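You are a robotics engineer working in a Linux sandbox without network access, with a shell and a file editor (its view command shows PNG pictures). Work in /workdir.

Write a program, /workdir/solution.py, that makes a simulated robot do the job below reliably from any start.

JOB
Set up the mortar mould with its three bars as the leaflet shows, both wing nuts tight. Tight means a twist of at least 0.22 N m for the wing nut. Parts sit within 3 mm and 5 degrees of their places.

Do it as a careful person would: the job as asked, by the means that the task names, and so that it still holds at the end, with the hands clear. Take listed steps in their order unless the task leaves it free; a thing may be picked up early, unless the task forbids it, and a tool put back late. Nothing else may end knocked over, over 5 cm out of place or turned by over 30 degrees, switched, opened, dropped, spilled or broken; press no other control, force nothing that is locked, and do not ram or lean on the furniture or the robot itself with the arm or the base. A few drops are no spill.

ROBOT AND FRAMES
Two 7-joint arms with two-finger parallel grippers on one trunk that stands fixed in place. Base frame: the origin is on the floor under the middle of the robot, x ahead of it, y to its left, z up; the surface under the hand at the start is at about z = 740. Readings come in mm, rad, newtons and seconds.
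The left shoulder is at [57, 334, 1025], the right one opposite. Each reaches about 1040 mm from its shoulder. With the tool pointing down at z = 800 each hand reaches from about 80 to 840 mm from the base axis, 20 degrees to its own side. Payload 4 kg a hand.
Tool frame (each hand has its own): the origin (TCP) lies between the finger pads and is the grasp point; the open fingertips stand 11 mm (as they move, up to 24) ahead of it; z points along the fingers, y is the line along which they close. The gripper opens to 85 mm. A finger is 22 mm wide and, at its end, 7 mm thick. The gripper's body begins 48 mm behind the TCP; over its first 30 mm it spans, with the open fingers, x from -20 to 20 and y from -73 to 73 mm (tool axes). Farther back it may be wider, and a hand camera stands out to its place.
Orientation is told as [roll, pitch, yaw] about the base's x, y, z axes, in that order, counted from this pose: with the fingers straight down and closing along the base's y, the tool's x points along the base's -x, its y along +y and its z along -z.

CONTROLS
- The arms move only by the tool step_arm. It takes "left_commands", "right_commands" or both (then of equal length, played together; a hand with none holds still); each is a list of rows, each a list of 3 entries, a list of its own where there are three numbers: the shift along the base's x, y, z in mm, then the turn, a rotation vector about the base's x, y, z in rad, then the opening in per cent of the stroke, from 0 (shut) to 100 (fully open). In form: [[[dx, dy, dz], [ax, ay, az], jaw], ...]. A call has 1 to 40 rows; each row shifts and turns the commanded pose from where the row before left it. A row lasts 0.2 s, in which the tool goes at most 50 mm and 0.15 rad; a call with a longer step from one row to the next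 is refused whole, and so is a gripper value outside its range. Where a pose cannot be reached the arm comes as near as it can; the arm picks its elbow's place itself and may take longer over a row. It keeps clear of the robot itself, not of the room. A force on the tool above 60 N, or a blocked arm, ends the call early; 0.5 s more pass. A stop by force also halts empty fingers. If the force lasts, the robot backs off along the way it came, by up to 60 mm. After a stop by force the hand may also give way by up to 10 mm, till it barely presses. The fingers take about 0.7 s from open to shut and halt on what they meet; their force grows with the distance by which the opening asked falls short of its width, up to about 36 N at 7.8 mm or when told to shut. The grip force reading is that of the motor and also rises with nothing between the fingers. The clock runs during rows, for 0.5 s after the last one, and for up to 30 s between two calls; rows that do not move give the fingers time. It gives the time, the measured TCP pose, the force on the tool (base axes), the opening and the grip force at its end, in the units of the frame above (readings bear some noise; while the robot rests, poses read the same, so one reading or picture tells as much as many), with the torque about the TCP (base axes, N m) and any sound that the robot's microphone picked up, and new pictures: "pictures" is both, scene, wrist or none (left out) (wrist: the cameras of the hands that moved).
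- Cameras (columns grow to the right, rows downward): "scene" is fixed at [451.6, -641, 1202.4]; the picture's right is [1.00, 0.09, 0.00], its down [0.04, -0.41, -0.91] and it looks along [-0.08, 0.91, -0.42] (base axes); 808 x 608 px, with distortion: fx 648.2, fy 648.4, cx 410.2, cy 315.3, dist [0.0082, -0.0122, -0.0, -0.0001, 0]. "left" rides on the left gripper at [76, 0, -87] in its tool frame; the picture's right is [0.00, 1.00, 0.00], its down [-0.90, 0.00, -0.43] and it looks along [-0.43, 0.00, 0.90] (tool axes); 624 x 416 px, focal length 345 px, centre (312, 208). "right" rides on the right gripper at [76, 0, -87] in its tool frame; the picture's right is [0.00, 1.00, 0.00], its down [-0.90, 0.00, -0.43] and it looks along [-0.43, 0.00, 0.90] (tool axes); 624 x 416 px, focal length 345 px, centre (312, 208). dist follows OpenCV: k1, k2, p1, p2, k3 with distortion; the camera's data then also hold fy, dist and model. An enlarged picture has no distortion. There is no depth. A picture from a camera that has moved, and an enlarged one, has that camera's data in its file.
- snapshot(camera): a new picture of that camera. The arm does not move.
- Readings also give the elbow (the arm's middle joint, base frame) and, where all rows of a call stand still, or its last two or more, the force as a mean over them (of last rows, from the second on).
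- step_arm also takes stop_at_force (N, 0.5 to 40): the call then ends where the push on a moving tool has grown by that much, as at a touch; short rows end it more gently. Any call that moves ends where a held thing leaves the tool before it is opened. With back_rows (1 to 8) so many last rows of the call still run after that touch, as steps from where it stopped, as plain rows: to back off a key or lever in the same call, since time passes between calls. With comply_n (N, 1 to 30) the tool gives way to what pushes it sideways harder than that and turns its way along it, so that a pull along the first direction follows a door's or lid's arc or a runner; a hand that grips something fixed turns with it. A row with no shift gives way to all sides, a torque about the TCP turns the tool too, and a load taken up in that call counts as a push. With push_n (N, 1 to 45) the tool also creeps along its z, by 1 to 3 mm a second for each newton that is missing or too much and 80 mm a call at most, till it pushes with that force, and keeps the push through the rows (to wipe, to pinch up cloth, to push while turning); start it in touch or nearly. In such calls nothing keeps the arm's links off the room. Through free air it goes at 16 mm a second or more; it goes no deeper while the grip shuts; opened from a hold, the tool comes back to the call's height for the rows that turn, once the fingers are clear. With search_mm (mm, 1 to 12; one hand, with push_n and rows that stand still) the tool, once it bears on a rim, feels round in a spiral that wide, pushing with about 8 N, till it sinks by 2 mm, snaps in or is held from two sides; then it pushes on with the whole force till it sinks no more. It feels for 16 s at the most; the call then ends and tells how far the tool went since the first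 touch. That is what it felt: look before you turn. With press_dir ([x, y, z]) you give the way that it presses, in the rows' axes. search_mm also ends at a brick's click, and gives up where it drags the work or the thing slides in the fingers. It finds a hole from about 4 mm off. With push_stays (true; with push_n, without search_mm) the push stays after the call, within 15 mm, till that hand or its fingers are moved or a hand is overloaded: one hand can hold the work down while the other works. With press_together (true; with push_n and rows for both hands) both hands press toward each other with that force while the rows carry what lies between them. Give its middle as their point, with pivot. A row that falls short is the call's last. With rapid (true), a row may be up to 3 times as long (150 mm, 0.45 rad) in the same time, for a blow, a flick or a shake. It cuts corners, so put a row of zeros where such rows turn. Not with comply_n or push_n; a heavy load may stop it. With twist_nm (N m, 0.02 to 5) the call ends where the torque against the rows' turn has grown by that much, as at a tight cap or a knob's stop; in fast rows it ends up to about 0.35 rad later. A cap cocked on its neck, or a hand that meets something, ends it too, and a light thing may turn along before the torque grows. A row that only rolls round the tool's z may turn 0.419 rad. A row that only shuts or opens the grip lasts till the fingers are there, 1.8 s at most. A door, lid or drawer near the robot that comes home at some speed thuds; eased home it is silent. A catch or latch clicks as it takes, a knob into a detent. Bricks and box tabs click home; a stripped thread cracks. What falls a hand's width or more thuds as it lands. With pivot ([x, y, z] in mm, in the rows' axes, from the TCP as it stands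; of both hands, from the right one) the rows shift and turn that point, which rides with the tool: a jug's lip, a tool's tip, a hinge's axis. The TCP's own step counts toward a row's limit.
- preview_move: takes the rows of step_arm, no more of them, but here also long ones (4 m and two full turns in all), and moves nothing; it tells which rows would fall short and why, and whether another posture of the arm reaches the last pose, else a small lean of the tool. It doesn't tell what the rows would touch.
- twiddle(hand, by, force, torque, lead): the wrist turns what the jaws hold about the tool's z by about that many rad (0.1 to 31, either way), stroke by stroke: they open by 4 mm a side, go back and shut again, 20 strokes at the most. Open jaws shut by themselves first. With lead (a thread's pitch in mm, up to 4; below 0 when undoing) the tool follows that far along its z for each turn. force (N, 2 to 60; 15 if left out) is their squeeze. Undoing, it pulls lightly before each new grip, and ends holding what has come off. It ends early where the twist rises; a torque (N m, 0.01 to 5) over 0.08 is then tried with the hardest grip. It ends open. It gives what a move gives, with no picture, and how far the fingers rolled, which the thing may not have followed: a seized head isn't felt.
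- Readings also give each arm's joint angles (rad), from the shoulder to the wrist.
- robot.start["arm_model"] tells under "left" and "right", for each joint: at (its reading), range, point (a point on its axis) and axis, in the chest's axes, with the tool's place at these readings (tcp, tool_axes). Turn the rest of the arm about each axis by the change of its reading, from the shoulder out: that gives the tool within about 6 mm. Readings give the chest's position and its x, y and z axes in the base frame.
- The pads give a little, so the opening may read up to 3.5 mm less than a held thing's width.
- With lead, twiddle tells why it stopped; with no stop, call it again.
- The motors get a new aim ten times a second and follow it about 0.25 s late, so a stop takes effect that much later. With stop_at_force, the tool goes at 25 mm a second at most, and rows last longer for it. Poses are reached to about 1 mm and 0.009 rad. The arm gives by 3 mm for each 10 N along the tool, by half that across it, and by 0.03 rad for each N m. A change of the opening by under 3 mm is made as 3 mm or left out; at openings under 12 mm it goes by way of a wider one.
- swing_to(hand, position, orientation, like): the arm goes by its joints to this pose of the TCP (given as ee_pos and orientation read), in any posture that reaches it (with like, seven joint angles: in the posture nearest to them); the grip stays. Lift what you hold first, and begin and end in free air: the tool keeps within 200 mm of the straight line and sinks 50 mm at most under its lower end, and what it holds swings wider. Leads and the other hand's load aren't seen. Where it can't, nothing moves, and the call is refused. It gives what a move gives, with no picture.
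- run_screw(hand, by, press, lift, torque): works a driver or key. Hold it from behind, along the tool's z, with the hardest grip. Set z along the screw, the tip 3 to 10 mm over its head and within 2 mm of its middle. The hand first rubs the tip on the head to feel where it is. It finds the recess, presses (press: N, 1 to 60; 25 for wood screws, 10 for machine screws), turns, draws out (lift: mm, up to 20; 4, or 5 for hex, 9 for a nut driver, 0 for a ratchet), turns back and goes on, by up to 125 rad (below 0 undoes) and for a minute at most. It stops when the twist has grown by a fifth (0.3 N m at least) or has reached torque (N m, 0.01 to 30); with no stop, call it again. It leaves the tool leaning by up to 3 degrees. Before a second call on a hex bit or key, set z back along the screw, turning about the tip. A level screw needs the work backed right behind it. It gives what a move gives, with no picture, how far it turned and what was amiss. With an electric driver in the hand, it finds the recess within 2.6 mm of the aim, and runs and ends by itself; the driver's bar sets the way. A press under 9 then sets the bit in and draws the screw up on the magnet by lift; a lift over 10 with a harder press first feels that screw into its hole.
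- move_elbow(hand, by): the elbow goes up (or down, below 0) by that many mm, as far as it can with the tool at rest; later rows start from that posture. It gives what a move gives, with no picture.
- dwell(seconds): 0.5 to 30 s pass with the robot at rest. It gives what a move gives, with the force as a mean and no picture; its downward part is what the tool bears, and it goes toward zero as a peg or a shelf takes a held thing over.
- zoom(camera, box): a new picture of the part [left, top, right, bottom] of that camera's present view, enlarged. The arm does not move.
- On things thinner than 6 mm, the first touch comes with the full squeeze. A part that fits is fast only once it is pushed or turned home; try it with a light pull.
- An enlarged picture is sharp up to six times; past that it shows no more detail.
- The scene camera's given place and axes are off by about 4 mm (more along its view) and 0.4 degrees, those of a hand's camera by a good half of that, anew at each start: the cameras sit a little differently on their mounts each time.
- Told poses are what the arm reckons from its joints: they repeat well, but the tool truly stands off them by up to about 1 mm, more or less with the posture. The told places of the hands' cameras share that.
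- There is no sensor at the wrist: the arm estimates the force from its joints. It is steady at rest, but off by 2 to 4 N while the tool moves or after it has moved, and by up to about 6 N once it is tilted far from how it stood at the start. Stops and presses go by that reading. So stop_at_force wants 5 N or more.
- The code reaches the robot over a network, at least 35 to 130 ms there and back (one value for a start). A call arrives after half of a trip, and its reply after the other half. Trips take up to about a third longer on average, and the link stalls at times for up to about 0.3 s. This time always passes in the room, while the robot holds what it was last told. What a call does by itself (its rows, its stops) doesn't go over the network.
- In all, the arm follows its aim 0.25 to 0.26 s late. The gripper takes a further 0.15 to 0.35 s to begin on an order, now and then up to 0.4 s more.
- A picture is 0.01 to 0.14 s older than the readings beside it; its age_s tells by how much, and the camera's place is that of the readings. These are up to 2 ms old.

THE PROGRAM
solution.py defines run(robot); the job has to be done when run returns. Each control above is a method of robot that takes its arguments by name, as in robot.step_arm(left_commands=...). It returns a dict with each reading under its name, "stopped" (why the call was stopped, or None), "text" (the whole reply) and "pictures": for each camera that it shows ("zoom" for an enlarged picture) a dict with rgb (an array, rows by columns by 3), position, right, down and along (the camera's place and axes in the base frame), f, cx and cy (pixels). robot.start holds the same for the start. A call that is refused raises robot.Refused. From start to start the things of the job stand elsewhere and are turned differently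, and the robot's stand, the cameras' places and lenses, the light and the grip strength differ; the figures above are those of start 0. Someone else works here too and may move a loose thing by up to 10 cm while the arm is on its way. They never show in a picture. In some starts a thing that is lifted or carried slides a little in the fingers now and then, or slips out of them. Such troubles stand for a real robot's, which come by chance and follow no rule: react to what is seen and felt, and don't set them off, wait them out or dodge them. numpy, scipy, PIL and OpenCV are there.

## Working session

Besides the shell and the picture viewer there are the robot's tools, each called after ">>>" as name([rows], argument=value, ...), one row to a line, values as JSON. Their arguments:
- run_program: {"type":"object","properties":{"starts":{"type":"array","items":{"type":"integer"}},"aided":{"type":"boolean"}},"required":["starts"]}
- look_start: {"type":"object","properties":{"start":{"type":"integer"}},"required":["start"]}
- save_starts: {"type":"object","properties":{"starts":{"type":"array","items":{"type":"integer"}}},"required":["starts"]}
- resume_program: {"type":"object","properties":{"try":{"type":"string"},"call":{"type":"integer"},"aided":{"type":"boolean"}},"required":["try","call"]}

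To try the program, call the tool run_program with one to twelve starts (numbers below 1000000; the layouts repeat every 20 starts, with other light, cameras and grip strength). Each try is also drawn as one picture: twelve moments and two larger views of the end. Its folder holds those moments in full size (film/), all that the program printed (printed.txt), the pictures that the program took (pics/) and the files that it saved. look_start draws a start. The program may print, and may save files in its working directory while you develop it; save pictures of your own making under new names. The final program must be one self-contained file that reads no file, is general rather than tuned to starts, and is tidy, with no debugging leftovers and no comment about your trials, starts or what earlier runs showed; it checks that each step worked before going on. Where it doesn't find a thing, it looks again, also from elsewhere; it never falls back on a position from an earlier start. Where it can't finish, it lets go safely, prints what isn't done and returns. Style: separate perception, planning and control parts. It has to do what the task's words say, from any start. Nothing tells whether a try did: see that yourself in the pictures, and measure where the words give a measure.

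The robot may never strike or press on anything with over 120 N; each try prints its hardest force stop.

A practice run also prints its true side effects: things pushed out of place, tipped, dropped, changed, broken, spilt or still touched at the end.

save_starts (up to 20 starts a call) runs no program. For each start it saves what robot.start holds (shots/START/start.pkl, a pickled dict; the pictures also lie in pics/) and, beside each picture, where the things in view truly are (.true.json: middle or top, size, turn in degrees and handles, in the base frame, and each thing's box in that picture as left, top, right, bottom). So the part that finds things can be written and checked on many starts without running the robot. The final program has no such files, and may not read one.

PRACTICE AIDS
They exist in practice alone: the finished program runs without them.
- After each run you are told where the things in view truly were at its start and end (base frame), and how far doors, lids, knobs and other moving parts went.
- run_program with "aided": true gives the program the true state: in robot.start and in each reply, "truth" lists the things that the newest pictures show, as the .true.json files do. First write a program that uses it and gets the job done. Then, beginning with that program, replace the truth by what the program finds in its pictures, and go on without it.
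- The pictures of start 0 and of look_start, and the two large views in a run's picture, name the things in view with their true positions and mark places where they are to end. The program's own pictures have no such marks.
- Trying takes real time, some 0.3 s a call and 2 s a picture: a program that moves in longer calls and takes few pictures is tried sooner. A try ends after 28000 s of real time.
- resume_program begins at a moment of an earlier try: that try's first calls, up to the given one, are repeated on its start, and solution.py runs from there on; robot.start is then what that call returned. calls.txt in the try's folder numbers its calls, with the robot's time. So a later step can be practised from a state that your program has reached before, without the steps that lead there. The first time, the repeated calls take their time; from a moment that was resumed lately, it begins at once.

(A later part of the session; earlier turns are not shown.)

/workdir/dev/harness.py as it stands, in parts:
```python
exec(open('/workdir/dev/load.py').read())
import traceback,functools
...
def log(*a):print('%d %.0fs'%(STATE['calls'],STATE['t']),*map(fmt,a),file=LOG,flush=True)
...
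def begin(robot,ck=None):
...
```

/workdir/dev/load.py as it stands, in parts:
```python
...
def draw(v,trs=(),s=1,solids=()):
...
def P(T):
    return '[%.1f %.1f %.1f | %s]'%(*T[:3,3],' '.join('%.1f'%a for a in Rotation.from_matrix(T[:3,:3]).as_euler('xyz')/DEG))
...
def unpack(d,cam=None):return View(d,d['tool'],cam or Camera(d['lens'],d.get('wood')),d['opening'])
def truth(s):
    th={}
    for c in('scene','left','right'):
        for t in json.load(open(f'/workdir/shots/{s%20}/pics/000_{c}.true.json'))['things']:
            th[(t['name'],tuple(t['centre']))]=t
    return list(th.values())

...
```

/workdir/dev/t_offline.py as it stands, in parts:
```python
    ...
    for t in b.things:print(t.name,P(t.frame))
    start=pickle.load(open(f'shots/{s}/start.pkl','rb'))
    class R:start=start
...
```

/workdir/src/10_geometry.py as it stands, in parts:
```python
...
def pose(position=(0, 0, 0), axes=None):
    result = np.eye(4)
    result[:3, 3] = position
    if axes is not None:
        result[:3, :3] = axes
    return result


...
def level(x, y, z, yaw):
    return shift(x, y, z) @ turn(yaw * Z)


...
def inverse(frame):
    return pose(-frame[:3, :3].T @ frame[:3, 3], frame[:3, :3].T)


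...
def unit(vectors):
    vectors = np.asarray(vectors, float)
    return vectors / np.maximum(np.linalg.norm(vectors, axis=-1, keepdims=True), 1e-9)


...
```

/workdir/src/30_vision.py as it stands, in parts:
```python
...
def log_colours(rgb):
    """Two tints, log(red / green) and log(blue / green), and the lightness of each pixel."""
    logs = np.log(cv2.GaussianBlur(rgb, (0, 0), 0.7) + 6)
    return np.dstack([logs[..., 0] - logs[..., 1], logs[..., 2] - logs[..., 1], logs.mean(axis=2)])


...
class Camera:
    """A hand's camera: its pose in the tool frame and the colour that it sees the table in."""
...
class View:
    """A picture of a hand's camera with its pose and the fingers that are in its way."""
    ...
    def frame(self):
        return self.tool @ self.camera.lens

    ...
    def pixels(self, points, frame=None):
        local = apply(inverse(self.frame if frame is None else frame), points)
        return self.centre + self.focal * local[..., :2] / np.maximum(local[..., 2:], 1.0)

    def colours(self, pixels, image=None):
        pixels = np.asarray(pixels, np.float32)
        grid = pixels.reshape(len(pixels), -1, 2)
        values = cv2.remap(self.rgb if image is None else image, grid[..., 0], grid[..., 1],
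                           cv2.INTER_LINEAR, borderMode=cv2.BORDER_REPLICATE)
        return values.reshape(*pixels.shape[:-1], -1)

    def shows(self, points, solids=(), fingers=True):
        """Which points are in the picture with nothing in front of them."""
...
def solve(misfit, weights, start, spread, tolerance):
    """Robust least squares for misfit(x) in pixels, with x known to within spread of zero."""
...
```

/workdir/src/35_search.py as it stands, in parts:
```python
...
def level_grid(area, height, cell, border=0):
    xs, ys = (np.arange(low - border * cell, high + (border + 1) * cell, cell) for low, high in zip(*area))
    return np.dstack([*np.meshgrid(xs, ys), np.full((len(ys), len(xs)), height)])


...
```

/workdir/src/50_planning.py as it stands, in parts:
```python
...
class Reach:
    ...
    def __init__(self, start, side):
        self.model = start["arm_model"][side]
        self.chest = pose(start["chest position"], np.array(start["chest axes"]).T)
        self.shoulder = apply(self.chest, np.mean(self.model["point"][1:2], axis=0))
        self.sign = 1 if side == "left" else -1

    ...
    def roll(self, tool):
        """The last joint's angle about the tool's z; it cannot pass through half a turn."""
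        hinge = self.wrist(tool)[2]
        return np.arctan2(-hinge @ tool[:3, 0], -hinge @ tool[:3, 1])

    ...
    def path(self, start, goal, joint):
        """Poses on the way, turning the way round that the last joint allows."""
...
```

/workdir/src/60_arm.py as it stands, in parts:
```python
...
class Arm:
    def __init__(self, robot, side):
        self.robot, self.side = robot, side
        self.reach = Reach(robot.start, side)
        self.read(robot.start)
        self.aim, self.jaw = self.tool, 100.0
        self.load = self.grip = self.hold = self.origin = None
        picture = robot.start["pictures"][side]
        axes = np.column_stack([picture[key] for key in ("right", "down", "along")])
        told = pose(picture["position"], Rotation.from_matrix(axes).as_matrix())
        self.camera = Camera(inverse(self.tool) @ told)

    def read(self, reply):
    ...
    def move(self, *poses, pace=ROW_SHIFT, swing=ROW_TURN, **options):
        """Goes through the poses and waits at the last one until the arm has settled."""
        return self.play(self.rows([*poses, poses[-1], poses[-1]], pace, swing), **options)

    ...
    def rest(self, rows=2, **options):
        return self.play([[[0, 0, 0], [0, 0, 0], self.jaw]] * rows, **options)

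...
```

```bash
cd /workdir && W=170 ./lg runs/019_start3 | grep -v "^.*follow_load.*sup 0.[6-9]" | head -150
```

```text
0 0s == a wall on its pins
22 58s revise1 10 views; lost all
22 58s accept bar guide 0.70 ; hopper frame 0.68 ; wall 0.63 ; mould base 0.57 ; wall 0.55 ; wing nut 0.47 ; divider holder 0.46 ; bar holder 0.43 ; wing nut 0.43 | rejec
22 58s accept divider 0.82 ; divider 0.80 ; divider 0.77 ; yellow bar 0.74 ; black bar 0.74 ; divider 0.72 ; black bar 0.72 | rejected black bar 0.00 yellow bar 0.00 yell
22 58s revised in 26s; lost []
22 58s plan 0.4s wall left 0.00 grip[0.0 0.0 39.5 | 180.0 0.0 -0.0] 0
24 95s #1 follow_mould mould sup 0.91 n263 [ 0.1 0.5 -1.1 0.8 -0.3 0.6]
26 101s #2 follow wall sup 0.92 n256 [-0.1 0.1 -0.4 -0. -0.1 2.1]
26 101s #3 follow wall sup 0.82 n258 [ 0. -0.1 -0.2 0.1 0. 2.4]
28 104s #4 follow wall sup 0.90 n246 [-0.1 -0.2 0.2 0. -0.2 -0.5]
28 104s #5 follow wall sup 0.80 n241 [ 0.1 0.3 0.2 0. 0.1 -0.2]
31 110s picked F[-0.9 0.2 -5.6] M[-0.09 -0.17 0.02] op12.0 q7 -0.45
33 116s #8 follow_mould mould sup 0.95 n101 [ 0.1 0.1 -0.1 0. -0. 0.4]
35 118s #11 follow_mould mould sup 0.92 n96 [ 0.1 -0.1 -0.1 0. -0. 0.6]
38 123s inserted [-0.2 0.1 1. -1.3 -5.1 1.1] F[-2.5 1.3 0.2] M[-0.16 -0.09 0.21] op12.0 q7 0.59
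42 128s #12 follow_mould mould sup 0.91 n242 [-0. 0.2 -0. 0.3 0.2 -0.4]
42 128s #13 above_seat wall sup 0.91 n257 [ 0.5 0.1 1.6 -4.7 -2.6 1.3]
42 128s above_seat wall 1.88
42 128s == a wall on its pins
42 128s plan 0.3s wall left 0.01 grip[0.0 0.0 39.5 | 180.0 0.0 180.0] 0
44 131s #14 follow wall sup 0.90 n260 [ 0.6 -0.1 -0. -0. 0.4 0.2]
44 131s #15 follow wall sup 0.78 n257 [-0.1 0.1 0.4 0. -0.1 0.3]
46 134s #16 follow wall sup 0.92 n244 [-0.1 -0. -0.3 0. 0.9 -0.8]
46 134s #17 follow wall sup 0.77 n243 [ 0.2 0. -0.4 0. -0.2 -1. ]
49 140s picked F[-0.1 0. -7.2] M[-0.09 -0.13 0.04] op12.0 q7 0.49
51 143s #20 follow_mould mould sup 0.96 n40 [ 0. -0. 0. 0. -0. -0.2]
55 147s #23 follow_mould mould sup 0.97 n36 [ 0.1 -0.1 0.1 -0. -0. -0.2]
56 150s inserted [-0.2 0.2 1.7 3. 0.9 -0. ] F[ 1.4 -0.1 -4.6] M[0.19 0.09 0.27] op12.0 q7 0.70
60 155s #24 follow_mould mould sup 0.92 n220 [ 0. 0.3 -0.3 0.2 0.5 0.2]
60 155s #25 above_seat wall sup 0.91 n260 [-0.3 -0. 1.7 -0. 3.7 0.4]
60 155s above_seat wall 2.00
60 155s == a divider in its grooves
60 155s plan 0.2s divider left 0.00 grip[0.0 0.0 51.5 | 180.0 0.0 -90.0] 0
62 160s #26 follow divider sup 0.62 n54 [-0.1 0.7 -0. -7.1 -0.2 10.7]
64 162s #27 follow divider sup 0.67 n82 [-0.2 -0.6 -0.2 0.7 -0.1 -1.2]
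67 169s picked F[ 0. -0.8 -0.9] M[ 0.01 -0.05 0.08] op8.1 q7 -0.79
69 172s #30 follow_mould mould sup 0.88 n729 [-0.1 0.1 1.5 -0.2 -0.1 1.1]
71 173s #33 follow_mould mould sup 0.88 n659 [ 0.1 0.1 -0. 0.1 0. -0.8]
74 176s #36 follow_mould mould sup 0.86 n662 [-0.2 0.1 -0.2 -0.5 -0.2 0.8]
77 179s #39 follow_mould mould sup 0.83 n662 [ 0. -0.4 -0.2 -0.9 -0. -0.3]
80 182s #42 follow_mould mould sup 0.86 n668 [-0.2 -0. 0.1 -0.4 -0. 0.7]
82 184s #45 follow_mould mould sup 0.84 n677 [ 0.1 0.3 0.2 -0.3 0.1 -1.4]
83 188s inserted [ 0.6 -0.1 16.6 3.4 -1. 0.3] F[ 0.4 -0.5 -2.6] M[-0.2 -0.08 0.22] op8.1 q7 -0.69
87 192s #46 follow_mould mould sup 0.86 n886 [ 0.4 -0.4 0.2 -0.3 0. 1.6]
87 192s #47 above_seat divider sup 0.78 n54 [ 0.1 -0.1 1.9 20. 3.6 3.9]
87 192s above_seat divider 2.39
87 192s == a divider in its grooves
87 192s plan 0.2s divider left 0.00 grip[0.0 0.0 51.5 | 180.0 0.0 -90.0] 0
89 196s #48 follow divider sup 0.73 n54 [ 0.2 0.3 -0. -4.1 1.4 -1.2]
91 198s #49 follow divider sup 0.68 n84 [-0.4 0. -0.1 -1.6 -2.6 20.3]
94 204s picked F[ 0.5 0.4 -2.9] M[-0.02 0.01 0.18] op8.1 q7 -0.85
96 209s #52 follow_mould mould sup 0.85 n818 [-0.3 -0.1 0.1 0.3 0.1 -0.2]
99 212s #55 follow_mould mould sup 0.88 n706 [ 0.1 -0.2 -0.2 -0.1 0.1 0.1]
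100 218s inserted [-0. 0.5 -1.1 -0.7 0.3 2.6] F[-1.1 -0.2 2.6] M[ 0.11 -0.43 0.27] op8.1 q7 -0.61
104 222s #56 follow_mould mould sup 0.85 n875 [-0.1 0.1 -0. 0.5 0.1 -1. ]
104 222s #57 above_seat divider sup 0.68 n54 [ 0.1 0. 0.9 -1.2 3.8 -12. ]
104 222s above_seat divider 0.93
104 222s == a divider in its grooves
104 222s plan 0.1s divider left 0.17 grip[0.0 0.0 51.5 | 180.0 0.0 -90.0] 0
106 227s #58 follow divider sup 0.64 n54 [ -0. 0.5 -0. -5.8 -0. -12.5]
108 230s #59 follow divider sup 0.66 n82 [ 0.2 0.3 -0. -3.1 0.6 7.1]
111 236s picked F[ 1.1 -0.7 -2.4] M[-0.03 0.06 0.13] op8.1 q7 -0.87
113 241s #62 follow_mould mould sup 0.83 n766 [ 0.3 -0.2 0.1 -0.2 0. 2. ]
115 242s #65 follow_mould mould sup 0.82 n760 [-0.3 0.1 0.1 -0.1 -0. -1. ]
117 249s inserted [-0.1 -0.7 3.5 -2.8 0.5 0.5] F[0.3 2.3 0.4] M[-0.25 0.03 0.23] op8.1 q7 -0.55
121 253s #66 follow_mould mould sup 0.82 n845 [-0.2 -0. -0.1 0. 1. -0.8]
121 253s #67 above_seat divider sup 0.79 n54 [-0.1 0.1 0.9 -4.8 -9.5 -7. ]
121 253s above_seat divider 1.05
121 253s == a divider in its grooves
121 253s plan 0.0s divider left 0.59 grip[0.0 3.4 53.0 | 180.0 -10.0 -90.0] 1
123 259s #68 follow divider sup 0.77 n54 [ 0.5 0.9 -0. -7.1 4. -5.3]
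125 262s #69 follow divider sup 0.72 n54 [-0.4 0. -0.1 0.3 -3.2 7.2]
128 268s picked F[-0.5 -0.8 -0.7] M[ 0.08 -0.27 0.07] op8.1 q7 -1.01
130 275s #72 follow_mould mould sup 0.89 n468 [-0. -0. -0.3 0.2 -0. -1.9]
132 277s #75 follow_mould mould sup 0.83 n527 [-0.2 -0.4 0.2 0.3 -0. 1.9]
136 281s #76 follow_load divider sup 0.55 n48 [ -0. -3.1 2.4 -37.7 0.1 0. ]
136 281s #77 follow_load divider sup 0.54 n54 [ 0. -3.1 2. -49.5 -0.1 0.2]
136 281s #78 follow_mould mould sup 0.81 n545 [0.2 0.1 0. 0.3 0.1 0.8]
140 285s #79 follow_load divider sup 0.51 n60 [ -0. -1.4 0.9 -29.5 0.1 0.1]
140 285s #81 follow_mould mould sup 0.82 n546 [-0.2 -0.4 0. 0.1 -0.1 -1.2]
142 290s inserted [-0.3 -0.2 16.6 4.5 0. -0.6] F[ 0.8 0.2 -1.9] M[-0.07 -0.01 0.34] op8.1 q7 2.21
146 294s #82 follow_mould mould sup 0.83 n776 [ 0.2 0.6 -0.1 0.7 0.4 1.1]
146 294s #83 above_seat divider sup 0.88 n54 [ 0. 0.1 1.1 -7.4 0.2 -0.9]
146 294s above_seat divider 1.23
146 294s == the hopper frame
146 294s plan 0.3s hopper frame left 0.00 grip[0.0 0.0 24.0 | 180.0 0.0 180.0] 0
148 299s #84 follow hopper frame sup 0.91 n391 [-0.1 0.1 -0.3 0.1 0.9 4.3]
150 302s #85 follow hopper frame sup 0.91 n379 [-0. 0.1 0.2 0.3 0.8 0.1]
153 308s picked F[-0.8 -0.7 -4.2] M[ 0.17 -0.02 -0.02] op55.9 q7 1.00
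155 311s #88 follow_mould mould sup 0.88 n633 [ 0.1 0.1 0.2 0. 0.1 -0.5]
159 315s #91 follow_mould mould sup 0.85 n459 [ 0.3 0. -0.8 0.1 0.1 0. ]
163 325s inserted [-0.6 0.3 0.7 1.5 -3.8 -1. ] F[-1.2 -0.5 -1.8] M[ 0.09 -0.24 0.37] op55.9 q7 0.68
167 329s #92 follow_mould mould sup 0.75 n665 [ 0.1 -0. -0.4 0.1 0. -1.9]
167 329s #93 above_seat hopper frame sup 0.94 n385 [-0.8 -0.2 1.3 -0.8 -1.3 0.5]
167 329s above_seat hopper frame 1.48
167 329s == the bar guide
167 329s plan 0.3s bar guide right 0.66 grip[-3.7 0.0 28.9 | 180.0 10.0 180.0] 0
170 342s #94 follow_mould mould sup 0.74 n1179 [-0.2 -0.2 1. 1.5 0.2 -0.8]
172 348s #95 follow bar guide sup 0.91 n218 [ 0.7 0.2 0.8 0. -0.1 0.5]
174 351s #96 follow bar guide sup 0.89 n220 [ 0.1 0.1 0.3 0. -0.2 -1.6]
177 356s picked F[ 0. -0.1 -3.4] M[ 0.14 0.08 -0.14] op17.9 q7 -1.73
179 362s #99 follow_mould mould sup 0.86 n329 [-0.7 0.1 -0.1 0.1 0. -0.4]
183 366s #102 follow_mould mould sup 0.83 n247 [ 0.2 0.1 -0.5 0.1 0.1 0.1]
187 374s #105 follow_mould mould sup 0.83 n309 [-0.1 -0.2 0.1 -0.1 0.1 -0.3]
190 376s #108 follow_mould mould sup 0.82 n308 [-0. 0.4 0. 0. 0.1 0.4]
191 381s inserted [-0.7 -0.7 1.9 -3.5 0.6 -0.6] F[-0.2 0.3 2.1] M[-0.15 0.04 0.13] op17.9 q7 -2.11
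195 386s #109 follow_mould mould sup 0.84 n492 [ 0.1 -0.3 0.9 0.5 -0.6 -1.1]
195 386s #110 above_seat bar guide sup 0.89 n211 [-0.7 -0.3 2.2 5.1 4.4 -1.5]
195 386s above_seat bar guide 2.76
195 386s PRINT Setback with the bar guide: the bar guide does not sit in its place.
202 408s revise2 3 views; lost ['bar guide']
202 408s accept | rejected bar guide 0.16 bar guide 0.15 bar guide 0.14
202 408s accept | rejected bar guide 0.24 bar guide 0.16 bar guide 0.16
202 408s revised in 2s; lost ['bar guide']
224 469s revise3 10 views; lost ['bar guide']
224 469s accept | rejected bar guide 0.13 bar guide 0.12 bar guide 0.12
224 469s accept | rejected bar guide 0.13 bar guide 0.11 bar guide 0.10
224 469s revised in 8s; lost ['bar guide']
246 540s ! step_arm stopped in row 6 (left hand): the force on the tool passed its limit at 60 N (the readings are from after the stop); the commanded pose is now the mea
246 540s PRINT Setback with the bar guide: the left arm stopped: stopped in row 6 (left hand): the force on the tool passed its limit at 60 N (the readings are from after
252 556s revise4 3 views; lost ['bar guide']
252 556s accept | rejected bar guide 0.19 bar guide 0.16 bar guide 0.15
252 556s accept | rejected bar guide 0.31 bar guide 0.22 bar guide 0.21
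252 556s revised in 2s; lost ['bar guide']
274 618s revise5 10 views; lost ['bar guide']
274 618s accept | rejected bar guide 0.14 bar guide 0.13 bar guide 0.12
274 618s accept | rejected bar guide 0.13 bar guide 0.11 bar guide 0.10
274 618s revised in 8s; lost ['bar guide']
297 690s revise6 10 views; lost ['bar guide']
297 690s accept | rejected bar guide 0.11 bar guide 0.11 bar guide 0.11
297 690s accept | rejected bar guide 0.16 bar guide 0.15 bar guide 0.15
297 690s revised in 8s; lost ['bar guide']
320 769s revise7 10 views; lost ['bar guide']
320 769s accept | rejected bar guide 0.12 bar guide 0.11 bar guide 0.10
320 769s accept | rejected bar guide 0.13 bar guide 0.12 bar guide 0.07
320 769s revised in 8s; lost ['bar guide']
320 769s PRINT Setback with the bar guide: the bar guide is not to be seen.
326 792s revise8 3 views; lost ['bar guide']
326 792s accept | rejected bar guide 0.18 bar guide 0.17 bar guide 0.14
326 792s accept | rejected bar guide 0.28 bar guide 0.20 bar guide 0.18
326 792s revised in 2s; lost ['bar guide']
348 853s revise9 10 views; lost ['bar guide']
348 853s accept | rejected bar guide 0.13 bar guide 0.12 bar guide 0.12
348 853s accept | rejected bar guide 0.14 bar guide 0.13 bar guide 0.11
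348 853s revised in 9s; lost ['bar guide']
370 926s ! step_arm stopped in row 8 (left hand): the force on the tool passed its limit at 62 N (the readings are from after the stop); the commanded pose is now the mea
370 926s PRINT Setback with the bar guide: the left arm stopped: stopped in row 8 (left hand): the force on the tool passed its limit at 62 N (the readings are from after
371 927s ! step_arm stopped in row 4 (left hand): the force on the tool passed its limit at 64 N (the readings are from after the stop); the commanded pose is now the mea
371 927s PRINT Setback with the bar guide: the left arm stopped: stopped in row 4 (left hand): the force on the tool passed its limit at 64 N (the readings are from after
373 936s PRINT Not done: the bar guide; a wing nut, tight; a wing nut, tight; the black bar in its hole; the yellow bar in its hole; the black bar in its hole
```

```bash
cd /workdir && grep '!' runs/019_start3/log.txt | sed 's/stopped in//; s/the force on the tool passed its limit//; s/(the readings.*measured one//' ; grep -n -B2 -A1 -E "^(246|370) " runs/019_start3/calls.txt; python - <<'E'
import pickle,numpy as np
np.set_printoptions(precision=2,suppress=True,linewidth=170)
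d=pickle.load(open('/workdir/shots/6/start.pkl','rb'))
for s in('left','right'):
    m=d['arm_model'][s];print(s,d[s+'_joint angles'],d[s+'_elbow'],d[s+'_ee_pos'],d[s+'_orientation'])
    for k,v in m.items():print(' ',k,np.array(v).tolist())
E
ls runs/019_start3/film
```

```text
56 150s   ! step_arm  row 11 (left hand): the force on the tool changed by as much as was asked; the commanded pose now lies on the row's line, as far along as the tool got [] [524.8, 185.1, 792.2] [1.4, -0.1, -4.6]
72 175s   ! step_arm  row 5 (left hand): the force on the tool changed by as much as was asked; the commanded pose now lies on the row's line, as far along as the tool got [] [520.3, 107.9, 843.1] [-0.7, 0.8, -1.1]
78 181s   ! step_arm  row 6 (left hand): the force on the tool changed by as much as was asked; the commanded pose now lies on the row's line, as far along as the tool got [] [520.1, 108.0, 842.3] [-0.5, -0.8, -1.1]
117 249s   ! step_arm  row 23 (left hand): the force on the tool changed by as much as was asked; the commanded pose now lies on the row's line, as far along as the tool got [] [491.4, 199.9, 804.5] [0.3, 2.3, 0.4]
134 280s   ! step_arm  row 5 (left hand): the force on the tool changed by as much as was asked; the commanded pose now lies on the row's line, as far along as the tool got [] [484.1, 248.2, 843.2] [-0.7, -1.1, 0.8]
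163 325s   ! step_arm  row 27 (left hand): the force on the tool changed by as much as was asked; the commanded pose now lies on the row's line, as far along as the tool got [] [499.8, 177.9, 815.8] [-1.2, -0.5, -1.8]
185 372s   ! step_arm  row 19 (right hand): the force on the tool changed by as much as was asked; the commanded pose now lies on the row's line, as far along as the tool got [] [501.6, 172.6, 837.5] [0.2, 0.1, 0.6]
191 381s   ! step_arm  row 19 (right hand): the force on the tool changed by as much as was asked; the commanded pose now lies on the row's line, as far along as the tool got [] [502.4, 172.5, 837.4] [-0.2, 0.3, 2.1]
246 540s   ! step_arm  row 6 (left hand):  at 60 N  [] [622.2, 607.2, 1032.1] [1.7, 1.1, -5.6]
370 926s   ! step_arm  row 8 (left hand):  at 62 N  [] [626.0, 608.3, 998.0] [1.2, 0.5, -5.0]
371 927s   ! step_arm  row 4 (left hand):  at 64 N  [] [617.1, 597.4, 999.1] [0.8, 0.9, -2.5]
244-244 530.0 s snapshot
245-245 538.6 s step_arm
246:246 540.3 s step_arm
247-247 546.5 s step_arm
--
368-368 915.0 s snapshot
369-369 923.6 s step_arm
370:370 925.7 s step_arm
371-371 927.0 s step_arm
left [0.363, 0.393, -0.337, 1.175, 0.127, 1.593, 2.47] [211.1, 278.9, 1414.0] [453.4, 77.3, 1113.0] [0.0, -0.001, 0.0]
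  at [0.36268, 0.39322, -0.33632, 1.17373, 0.12758, 1.59261, 2.46912]
  range [[-3.05433, 3.05433], [-2.19911, 2.19911], [-3.05433, 3.05433], [0.03491, 2.53073], [-3.05433, 3.05433], [-2.04204, 2.04204], [-3.05433, 3.05433]]
  point [[60.0, 330.0, -128.4], [61.9, 335.0, 0.0], [139.5, 312.4, 194.3], [210.9, 278.9, 389.5], [370.1, 144.2, 395.2], [452.8, 78.1, 397.7], [453.0, 77.9, 230.2]]
  axis [[0.0, 0.0, -1.0], [0.3548, 0.935, 0.0], [0.3582, -0.1359, 0.9237], [0.6199, 0.7744, -0.1265], [0.7823, -0.6224, 0.0236], [0.6226, 0.7826, 0.0007], [0.0018, -0.0006, -1.0]]
  slides [False, False, False, False, False, False, False]
  tcp [453.3, 77.8, 88.2]
  tool_axes [[-1.0, -0.0004, -0.0018], [-0.0004, 1.0, -0.0006], [0.0018, -0.0006, -1.0]]
right [2.129, -0.59, 1.424, 1.511, 0.588, 1.7, 2.492] [190.0, -518.0, 1378.0] [435.5, -325.9, 1113.3] [0.0, -0.002, -0.002]
  at [2.12913, -0.5894, 1.42349, 1.51163, 0.58835, 1.70013, 2.49216]
  range [[-3.05433, 3.05433], [-2.19911, 2.19911], [-3.05433, 3.05433], [0.03491, 2.53073], [-3.05433, 3.05433], [-2.04204, 2.04204], [-3.05433, 3.05433]]
  point [[60.0, -330.0, -128.4], [64.6, -327.2, 0.0], [131.9, -423.0, 174.9], [190.3, -518.2, 353.3], [351.5, -389.5, 384.0], [435.1, -326.0, 397.8], [435.3, -325.7, 230.3]]
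  axis [[0.0, 0.0, 1.0], [-0.8481, -0.5298, 0.0], [-0.2945, 0.4715, -0.8312], [-0.5601, 0.6196, 0.5499], [-0.7904, -0.5985, -0.1306], [-0.6036, 0.7973, -0.0005], [-0.0016, -0.0006, 1.0]]
  slides [False, False, False, False, False, False, False]
  tcp [435.5, -325.6, 88.3]
  tool_axes [[-1.0, 0.0014, -0.0016], [0.0014, 1.0, 0.0006], [0.0016, 0.0006, -1.0]]
00_0s.png
01_33s.png
02_95s.png
03_139s.png
04_175s.png
05_220s.png
06_278s.png
07_348s.png
08_444s.png
09_631s.png
10_792s.png
11_937s.png
```

View /workdir/runs/019_start3/film.png

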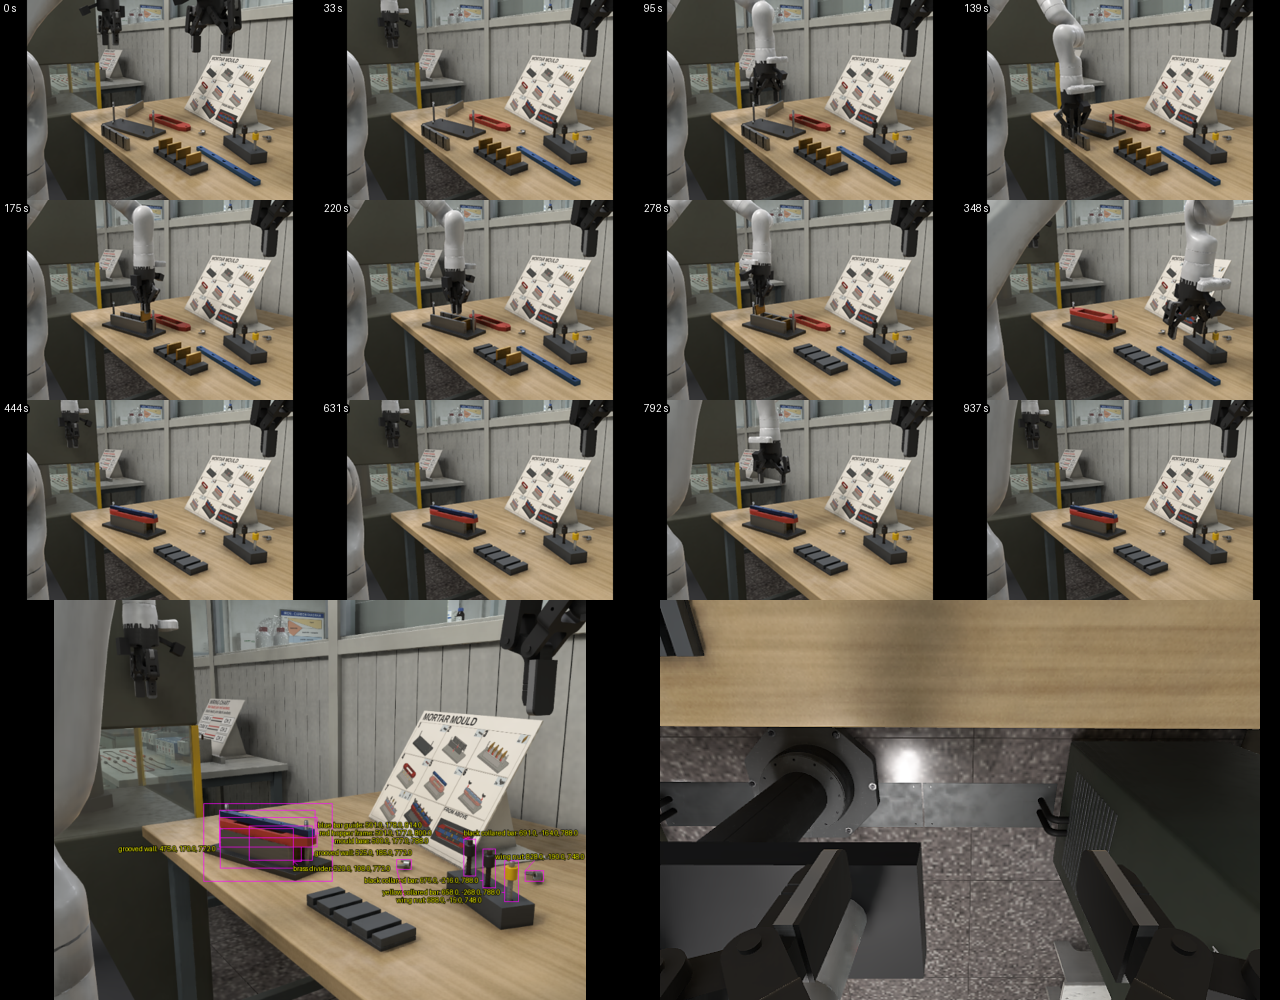

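```bash
cd /workdir && cat > /tmp/t.py <<'E'
exec(open('/workdir/dev/load.py').read())
ims=[]
for r,idx in((1,(4,9)),(3,(4,9))):
    d=pickle.load(open(f'runs/019_start3/revise{r}.pkl','rb'))
    for i in idx:
        v=unpack(d['views'][i]);im=draw(v);print(r,i,P(v.tool))
        for y in range(400,901,100):
            pts=np.array([(x,y,740) for x in range(200,1000,20)],float);ok=v.shows(pts,fingers=False)
            for p in v.pixels(pts)[ok]:cv2.circle(im,tuple(np.round(p).astype(int)),1,(0,0,255),-1)
            if ok.any():cv2.putText(im,str(y),tuple(np.round(v.pixels(pts)[ok][len(pts[ok])//2]).astype(int)),0,0.4,(0,255,255),1)
        ims.append(im)
cv2.imwrite('/tmp/m.png',np.vstack([np.hstack(ims[:2]),np.hstack(ims[2:])]))
E
python /tmp/t.py
```

```text
1 4 [400.5 519.7 1040.1 | -179.9 -0.1 -89.8]
1 9 [571.5 559.0 1039.7 | -179.9 0.1 89.9]
3 4 [401.0 519.8 1040.5 | -180.0 0.0 -90.2]
3 9 [571.4 558.9 1040.4 | 180.0 0.1 89.6]
```

View /tmp/m.png

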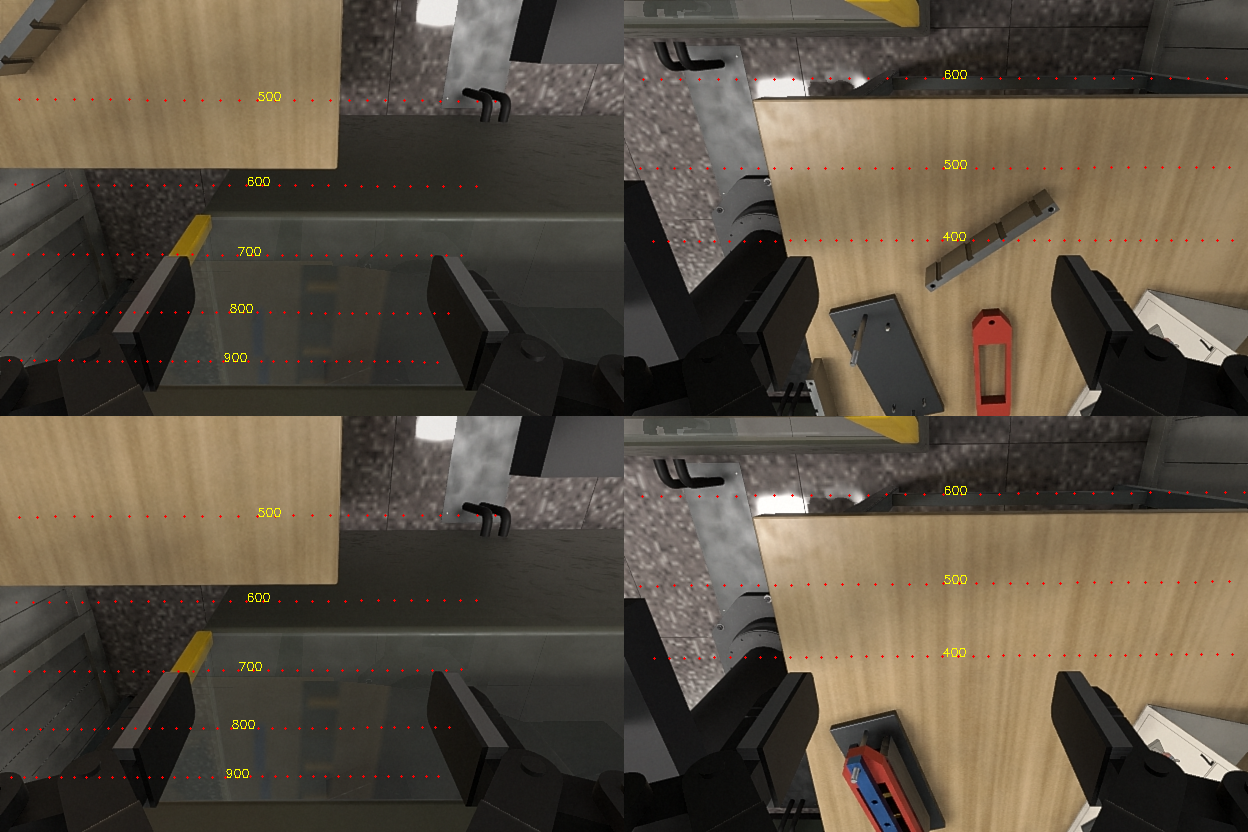

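```bash
cd /workdir && cat > /tmp/t.py <<'E'
exec(open('/workdir/dev/load.py').read())
ims=[]
for s in range(20):
    d=pickle.load(open(f'shots/{s}/start.pkl','rb'))
    grid=level_grid(((100,-900),(1200,1000)),740.,6.0)
    out=np.zeros((*grid.shape[:2],3),np.uint8)
    for c in('scene','right','left'):
        p=d['pictures'][c];F=pose(p['position'],np.column_stack([p[k] for k in('right','down','along')]))
        if c=='scene':v=View(p,F,Camera(pose()),85);v.blockers=[]
        else:
            T=pose(d[c+'_ee_pos'],Rotation.from_euler('xyz',d[c+'_orientation']).as_matrix())@DOWN;v=View(p,T,Camera(inverse(T)@F),85)
        ok=v.shows(grid.reshape(-1,3)).reshape(grid.shape[:2]);out[ok]=v.colours(v.pixels(grid))[ok]
    im=np.ascontiguousarray(out.transpose(1,0,2)[::-1,::-1,::-1])
    for y in(-600,0,600,800):cv2.line(im,(int((1000-y)/6),170),(int((1000-y)/6),183),(0,0,255),1)
    for t in truth(s):cv2.circle(im,(int((1000-t['centre'][1])/6),int((1200-t['centre'][0])/6)),1,(0,255,0),-1)
    cv2.putText(im,str(s),(3,14),0,0.5,(0,255,255),1);ims.append(im)
cv2.imwrite('/tmp/m.png',np.vstack([np.hstack(ims[i:i+4]) for i in range(0,20,4)]))
E
python /tmp/t.py
```

```text
(no output)
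```

View /tmp/m.png

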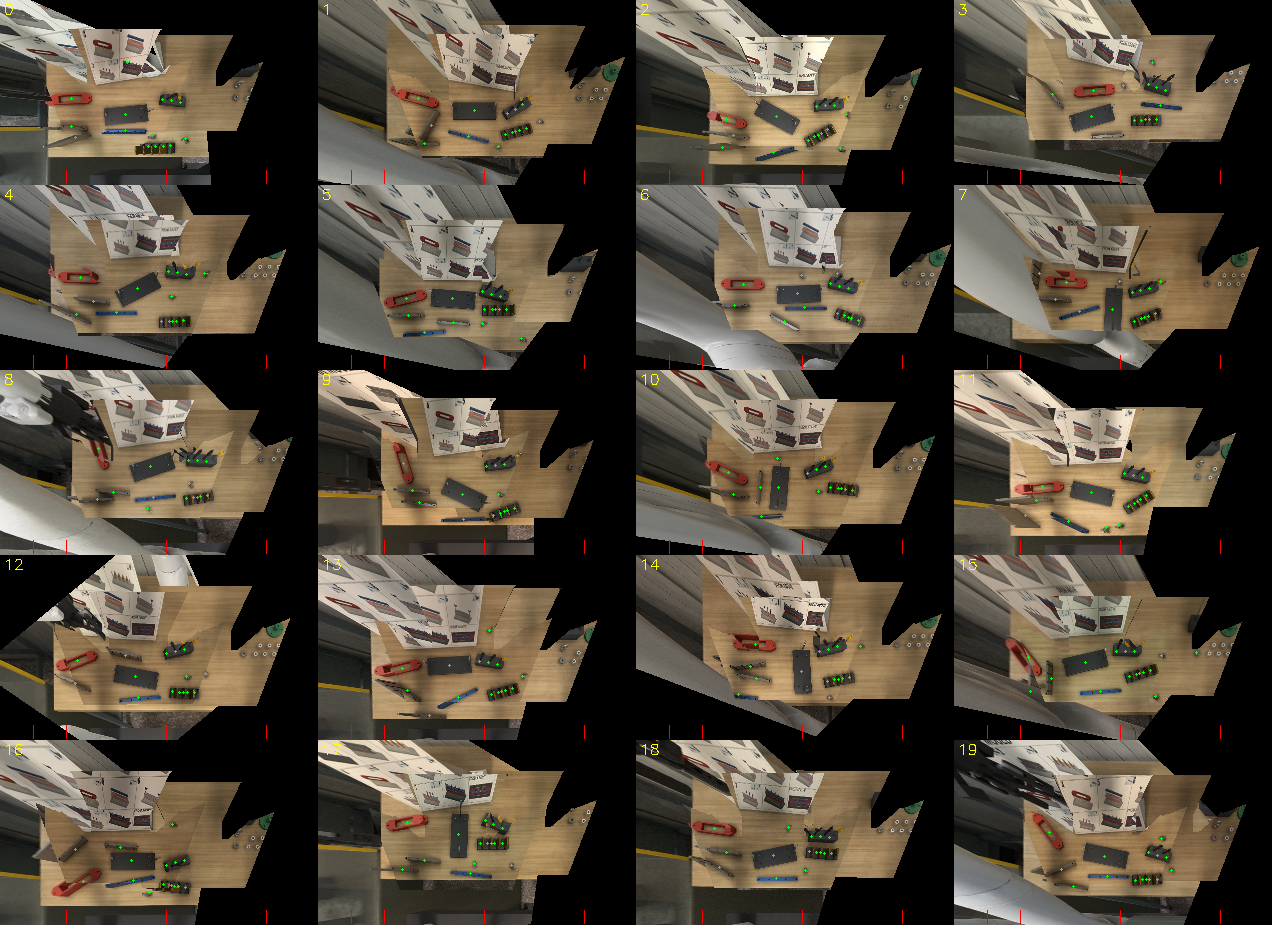

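```bash
cd /workdir && cat > /tmp/t.py <<'E'
exec(open('/workdir/dev/load.py').read())
d=pickle.load(open('runs/019_start3/revise1.pkl','rb'));V=[unpack(x) for x in d['views']]
def ray(v,p):return v.frame[:3,3],v.frame[:3,:3]@np.r_[(np.array(p)-v.centre)/v.focal,1]
def tri(*rs):
    A=sum(np.eye(3)-np.outer(unit(d),unit(d)) for o,d in rs);b=sum((np.eye(3)-np.outer(unit(d),unit(d)))@o for o,d in rs);return np.linalg.solve(A,b)
print('post foot',tri(ray(V[4],(197,215)),ray(V[9],(919-624,27))),tri(ray(V[4],(210,215)),ray(V[9],(900-624,26))))
ims=[]
for s in range(20):
    p=pickle.load(open(f'shots/{s}/start.pkl','rb'))['pictures']['scene']
    im=cv2.resize(p['rgb'][:,:,::-1][:460,:600],None,fx=.42,fy=.42,interpolation=cv2.INTER_AREA);cv2.putText(im,str(s),(3,14),0,0.5,(0,255,255),1);ims.append(im)
cv2.imwrite('/tmp/m.png',np.vstack([np.hstack(ims[i:i+5]) for i in range(0,20,5)]))
E
python /tmp/t.py
```

```text
post foot [553.37 649.86 720.16] [534.56 649.89 721.8 ]
```

View /tmp/m.png

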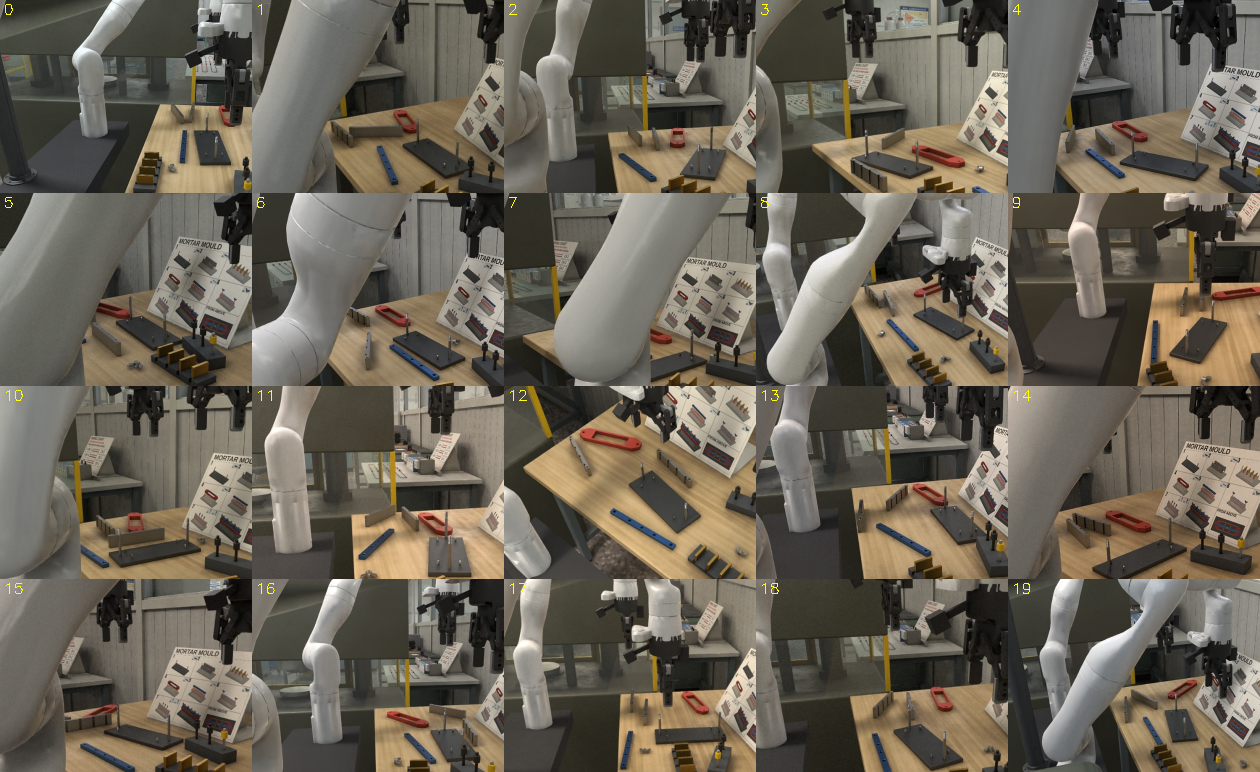

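```bash
cd /workdir && cat > /tmp/t.py <<'E'
exec(open('/workdir/dev/load.py').read())
H=None
for s in [3]+list(range(20)):
    d=pickle.load(open(f'shots/{s}/start.pkl','rb'));p=d['pictures']['scene']
    F=pose(p['position'],np.column_stack([p[k] for k in('right','down','along')]))
    hsv=cv2.cvtColor(p['rgb'],cv2.COLOR_RGB2HSV);m=((hsv[...,0]>17)&(hsv[...,0]<30)&(hsv[...,1]>190)&(hsv[...,2]>60)).astype(np.uint8)
    m[:,520:]=0
    n,lab,st,_=cv2.connectedComponentsWithStats(m);c=[i for i in range(1,n) if st[i,3]>45 and st[i,1]<250]
    # table's left edge from the scene picture
    v=View(p,F,Camera(pose()),85);v.blockers=[]
    L=log_colours(v.rgb);wood=np.median(v.colours(v.pixels(level_grid(((400,-300),(600,400)),740.,10.)),L.astype('f4')).reshape(-1,3),axis=0)
    g=level_grid(((400,300),(800,1000)),740.,4.);w=np.linalg.norm((v.colours(v.pixels(g),L.astype('f4'))-wood)[...,:2],axis=-1)<0.12
    edge=g[:,0,1][w.mean(axis=1)>0.25].max()
    far=max(t['centre'][1] for t in truth(s) if t['name']!='leaflet')
    if not c:print(s,'edge',edge,'thing',far,'no post');continue
    i=max(c,key=lambda i:st[i,4]);ys,xs=np.nonzero(lab==i);top=(xs[ys<ys.min()+3].mean(),ys.min())
    r=F[:3,:3]@np.r_[(np.array(top)-v.centre)/v.focal,1];o=F[:3,3]
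    if H is None:H=(o+r*(650-o[1])/r[1]);print('top',H);H=H[2]
    print(s,'edge',edge,'thing',far,'post',o+r*(H-o[2])/r[2],'or at x=545',o+r*(545-o[0])/r[0],'rz %.2f'%r[2])
E
python /tmp/t.py
```

```text
top [544.56 650.   962.27]
3 edge 576.0 thing 410.0 post [544.56 650.   962.27] or at x=545 [545.   651.22 962.18] rz -0.08
0 edge 724.0 thing 574.0 post [438.71 594.19 962.27] or at x=545 [  545.   -9592.7   2942.65] rz -0.20
1 edge 604.0 thing 395.0 post [284.4  127.21 962.27] or at x=545 [545.   934.66 731.09] rz -0.27
2 edge 576.0 thing 484.0 post [380.16 575.24 962.27] or at x=545 [ 545.   1648.95  856.02] rz -0.10
3 edge 576.0 thing 410.0 post [544.56 650.   962.27] or at x=545 [545.   651.22 962.18] rz -0.08
4 edge 708.0 thing 542.0 post [339.15 263.23 962.27] or at x=545 [545.   871.08 809.66] rz -0.24
5 edge 612.0 thing 467.0 no post
6 edge 512.0 thing 412.0 no post
7 edge 1000.0 thing 489.0 post [508.95 841.4  962.27] or at x=545 [545.   925.95 952.44] rz -0.11
8 edge 584.0 thing 417.0 no post
9 edge 636.0 thing 488.0 post [440.59 687.95 962.27] or at x=545 [ 545.   3402.56  325.71] rz -0.24
10 edge 564.0 thing 446.0 post [440.97 629.34 962.27] or at x=545 [545.   941.57 926.16] rz -0.11
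11 edge 680.0 thing 570.0 post [394.25 809.06 962.27] or at x=545 [ 545.   2078.98  853.95] rz -0.09
12 edge 684.0 thing 547.0 post [436.95 731.21 962.27] or at x=545 [545.   961.28 809.36] rz -0.59
13 edge 692.0 thing 496.0 post [400.39 792.13 962.27] or at x=545 [ 545.   1895.35  789.75] rz -0.16
14 edge 608.0 thing 388.0 no post
15 edge 680.0 thing 555.0 no post
16 edge 776.0 thing 548.0 post [399.1  945.43 962.27] or at x=545 [ 545.   2313.78  834.96] rz -0.09
17 edge 636.0 thing 495.0 post [531.07 490.7  962.27] or at x=545 [545.   693.53 908.1 ] rz -0.26
18 edge 676.0 thing 530.0 post [508.5  780.34 962.27] or at x=545 [ 545.   1006.23  922.23] rz -0.18
19 edge 600.0 thing 430.0 no post
```

```bash
cd /workdir && python - <<'E'
import pickle
for s in range(20):
    d=pickle.load(open(f'shots/{s}/start.pkl','rb'));print(s,[round(x,1) for x in d['left_joint angles']],[int(x) for x in d['left_elbow']],[round(x,1) for x in d['right_joint angles']],[int(x) for x in d['right_elbow']])
E
cat > solution.py <<'E'
exec(open('/workdir/dev/harness.py').read())
def run(robot):
    job=begin(robot);r=job.arms['left'].robot
    def st(tag,a):
        e=np.array(STATE['last'][a.side+'_elbow']);S=a.reach.shoulder;W=a.tool[:3,3]-309.5*a.tool[:3,2];ah=unit(W-S);up=unit(Z-ah*ah[2])
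        log(tag,a,np.round(a.tool[:3,3]),'roll %.1f'%a.reach.roll(a.tool),'elbow',np.round(e),'lean %.0f'%(np.arctan2(a.reach.sign*(e-S)@np.cross(up,ah),(e-S)@up)/DEG),np.round(a.joints,2))
    try:
        L,R=job.arms['left'],job.arms['right']
        for a,p in((R,(400,-400,1060)),(L,(400,330,1060))):
            try:
                out=r.swing_to(hand=a.side,position=list(p),orientation=[0,0,3.1],like=[0,0.4,0,1.5,0,1.3,0]);a.read(out);a.aim=a.tool;st('swing',a)
                if a is R:log(out['text'][:200])
            except r.Refused as e:log('refused',e)
        def fly(a,x,y,z,yaw):
            try:a.move(*a.reach.path(a.aim,level(x,y,z,yaw*DEG)@DOWN,a.joints[6]))
            except Setback as e:log(e)
            st('fly',a)
        for p in[(400,330,1040,90),(550,330,1040,270),(550,100,1040,180),(400,0,1040,90),(480,100,900,180),(480,330,900,180),(350,380,900,90),(480,100,900,270),(400,330,900,90),(480,100,900,180),(480,330,900,180)]:fly(L,*p)
        for by in(30,200):
            out=r.move_elbow(hand='left',by=by);L.read(out);st('elbow',L);log(out['text'][:150])
        for k in range(3):L.rest(10);st('rest',L)
        for p in[(480,330,900,90),(480,330,900,270),(480,100,900,180),(480,330,900,180),(480,330,1060,180),(400,330,1060,180)]:fly(L,*p)
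        for p in[(570,-70,1040,270),(570,-280,1040,270),(400,-330,1040,90),(400,-110,1040,90),(480,0,900,180),(400,-300,900,180),(400,-400,1060,180)]:fly(R,*p)
    except Exception:log(traceback.format_exc())
E
```

```text
0 [-0.7, 0.7, -1.3, 1.4, 0.7, 1.6, 2.5] [271, 503, 1344] [0.0, 0.6, -0.7, 1.3, 0.4, 1.4, 2.5] [291, -332, 1377]
1 [0.6, 0.3, -0.3, 1.2, 0.1, 1.6, 2.3] [174, 260, 1424] [-0.7, 0.5, -1.3, 1.4, 0.5, 1.6, 2.6] [198, -466, 1397]
2 [0.2, 0.4, -0.4, 1.4, 0.1, 1.4, 2.5] [201, 303, 1420] [-0.3, 0.3, -0.8, 1.5, 0.2, 1.5, 2.6] [162, -363, 1431]
3 [-0.1, 0.3, -0.6, 1.5, 0.2, 1.4, 2.6] [165, 345, 1432] [-0.7, 0.6, -1.4, 1.5, 0.6, 1.5, 2.5] [226, -479, 1382]
4 [-0.4, 0.3, -1.1, 1.5, 0.3, 1.5, 2.5] [178, 397, 1422] [-0.2, 0.3, -0.9, 1.4, 0.2, 1.5, 2.5] [180, -363, 1425]
5 [-0.6, 0.5, -1.4, 1.5, 0.5, 1.6, 2.3] [205, 442, 1403] [-0.4, 0.6, -1.1, 1.5, 0.5, 1.4, 2.4] [261, -424, 1381]
6 [0.4, 0.4, -0.3, 1.2, 0.1, 1.6, 2.5] [211, 278, 1414] [2.1, -0.6, 1.4, 1.5, 0.6, 1.7, 2.5] [190, -518, 1378]
7 [0.0, 0.4, -0.7, 1.4, 0.3, 1.4, 2.4] [224, 334, 1412] [-0.7, 0.5, -1.4, 1.4, 0.5, 1.6, 2.5] [202, -475, 1394]
8 [0.1, 0.3, -0.4, 1.4, 0.1, 1.5, 2.6] [171, 319, 1431] [-0.7, 0.6, -1.3, 1.6, 0.5, 1.4, 2.5] [222, -477, 1383]
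9 [-0.3, 0.4, -0.8, 1.4, 0.3, 1.5, 2.7] [213, 385, 1413] [-0.1, 0.3, -0.7, 1.5, 0.2, 1.4, 2.5] [190, -349, 1424]
10 [0.2, 0.4, -0.5, 1.3, 0.2, 1.5, 2.5] [203, 308, 1420] [-0.7, 0.3, -1.3, 1.5, 0.3, 1.6, 2.5] [150, -418, 1426]
11 [-0.2, 0.4, -0.9, 1.5, 0.3, 1.4, 2.4] [201, 360, 1420] [-0.4, 0.5, -0.9, 1.5, 0.4, 1.4, 2.5] [243, -405, 1396]
12 [-0.1, 0.3, -0.6, 1.5, 0.2, 1.4, 2.6] [164, 346, 1432] [-0.2, 0.3, -0.8, 1.4, 0.2, 1.5, 2.6] [160, -363, 1431]
13 [0.0, 0.3, -0.7, 1.4, 0.2, 1.5, 2.5] [196, 333, 1422] [-0.0, 0.3, -0.7, 1.4, 0.2, 1.5, 2.5] [192, -341, 1423]
14 [0.2, 0.4, -0.6, 1.4, 0.2, 1.4, 2.4] [219, 312, 1414] [-0.7, 0.6, -1.5, 1.4, 0.6, 1.6, 2.5] [215, -487, 1383]
15 [0.1, 0.3, -0.4, 1.5, 0.1, 1.4, 2.6] [178, 318, 1427] [-0.6, 0.6, -1.3, 1.6, 0.6, 1.4, 2.5] [237, -466, 1382]
16 [-0.7, 0.5, -1.2, 1.5, 0.4, 1.5, 2.6] [198, 449, 1404] [-0.1, 0.3, -0.7, 1.5, 0.2, 1.4, 2.5] [191, -351, 1424]
17 [-0.1, 0.3, -0.7, 1.5, 0.2, 1.5, 2.6] [162, 349, 1432] [-0.2, 0.5, -0.8, 1.3, 0.4, 1.4, 2.5] [254, -372, 1396]
18 [0.0, 0.2, -0.5, 1.5, 0.1, 1.5, 2.7] [146, 336, 1435] [-0.4, 0.5, -1.1, 1.4, 0.4, 1.5, 2.5] [242, -417, 1393]
19 [0.2, 0.4, -0.4, 1.4, 0.1, 1.4, 2.5] [201, 303, 1421] [-0.6, 0.6, -1.3, 1.5, 0.6, 1.5, 2.4] [240, -470, 1379]
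```

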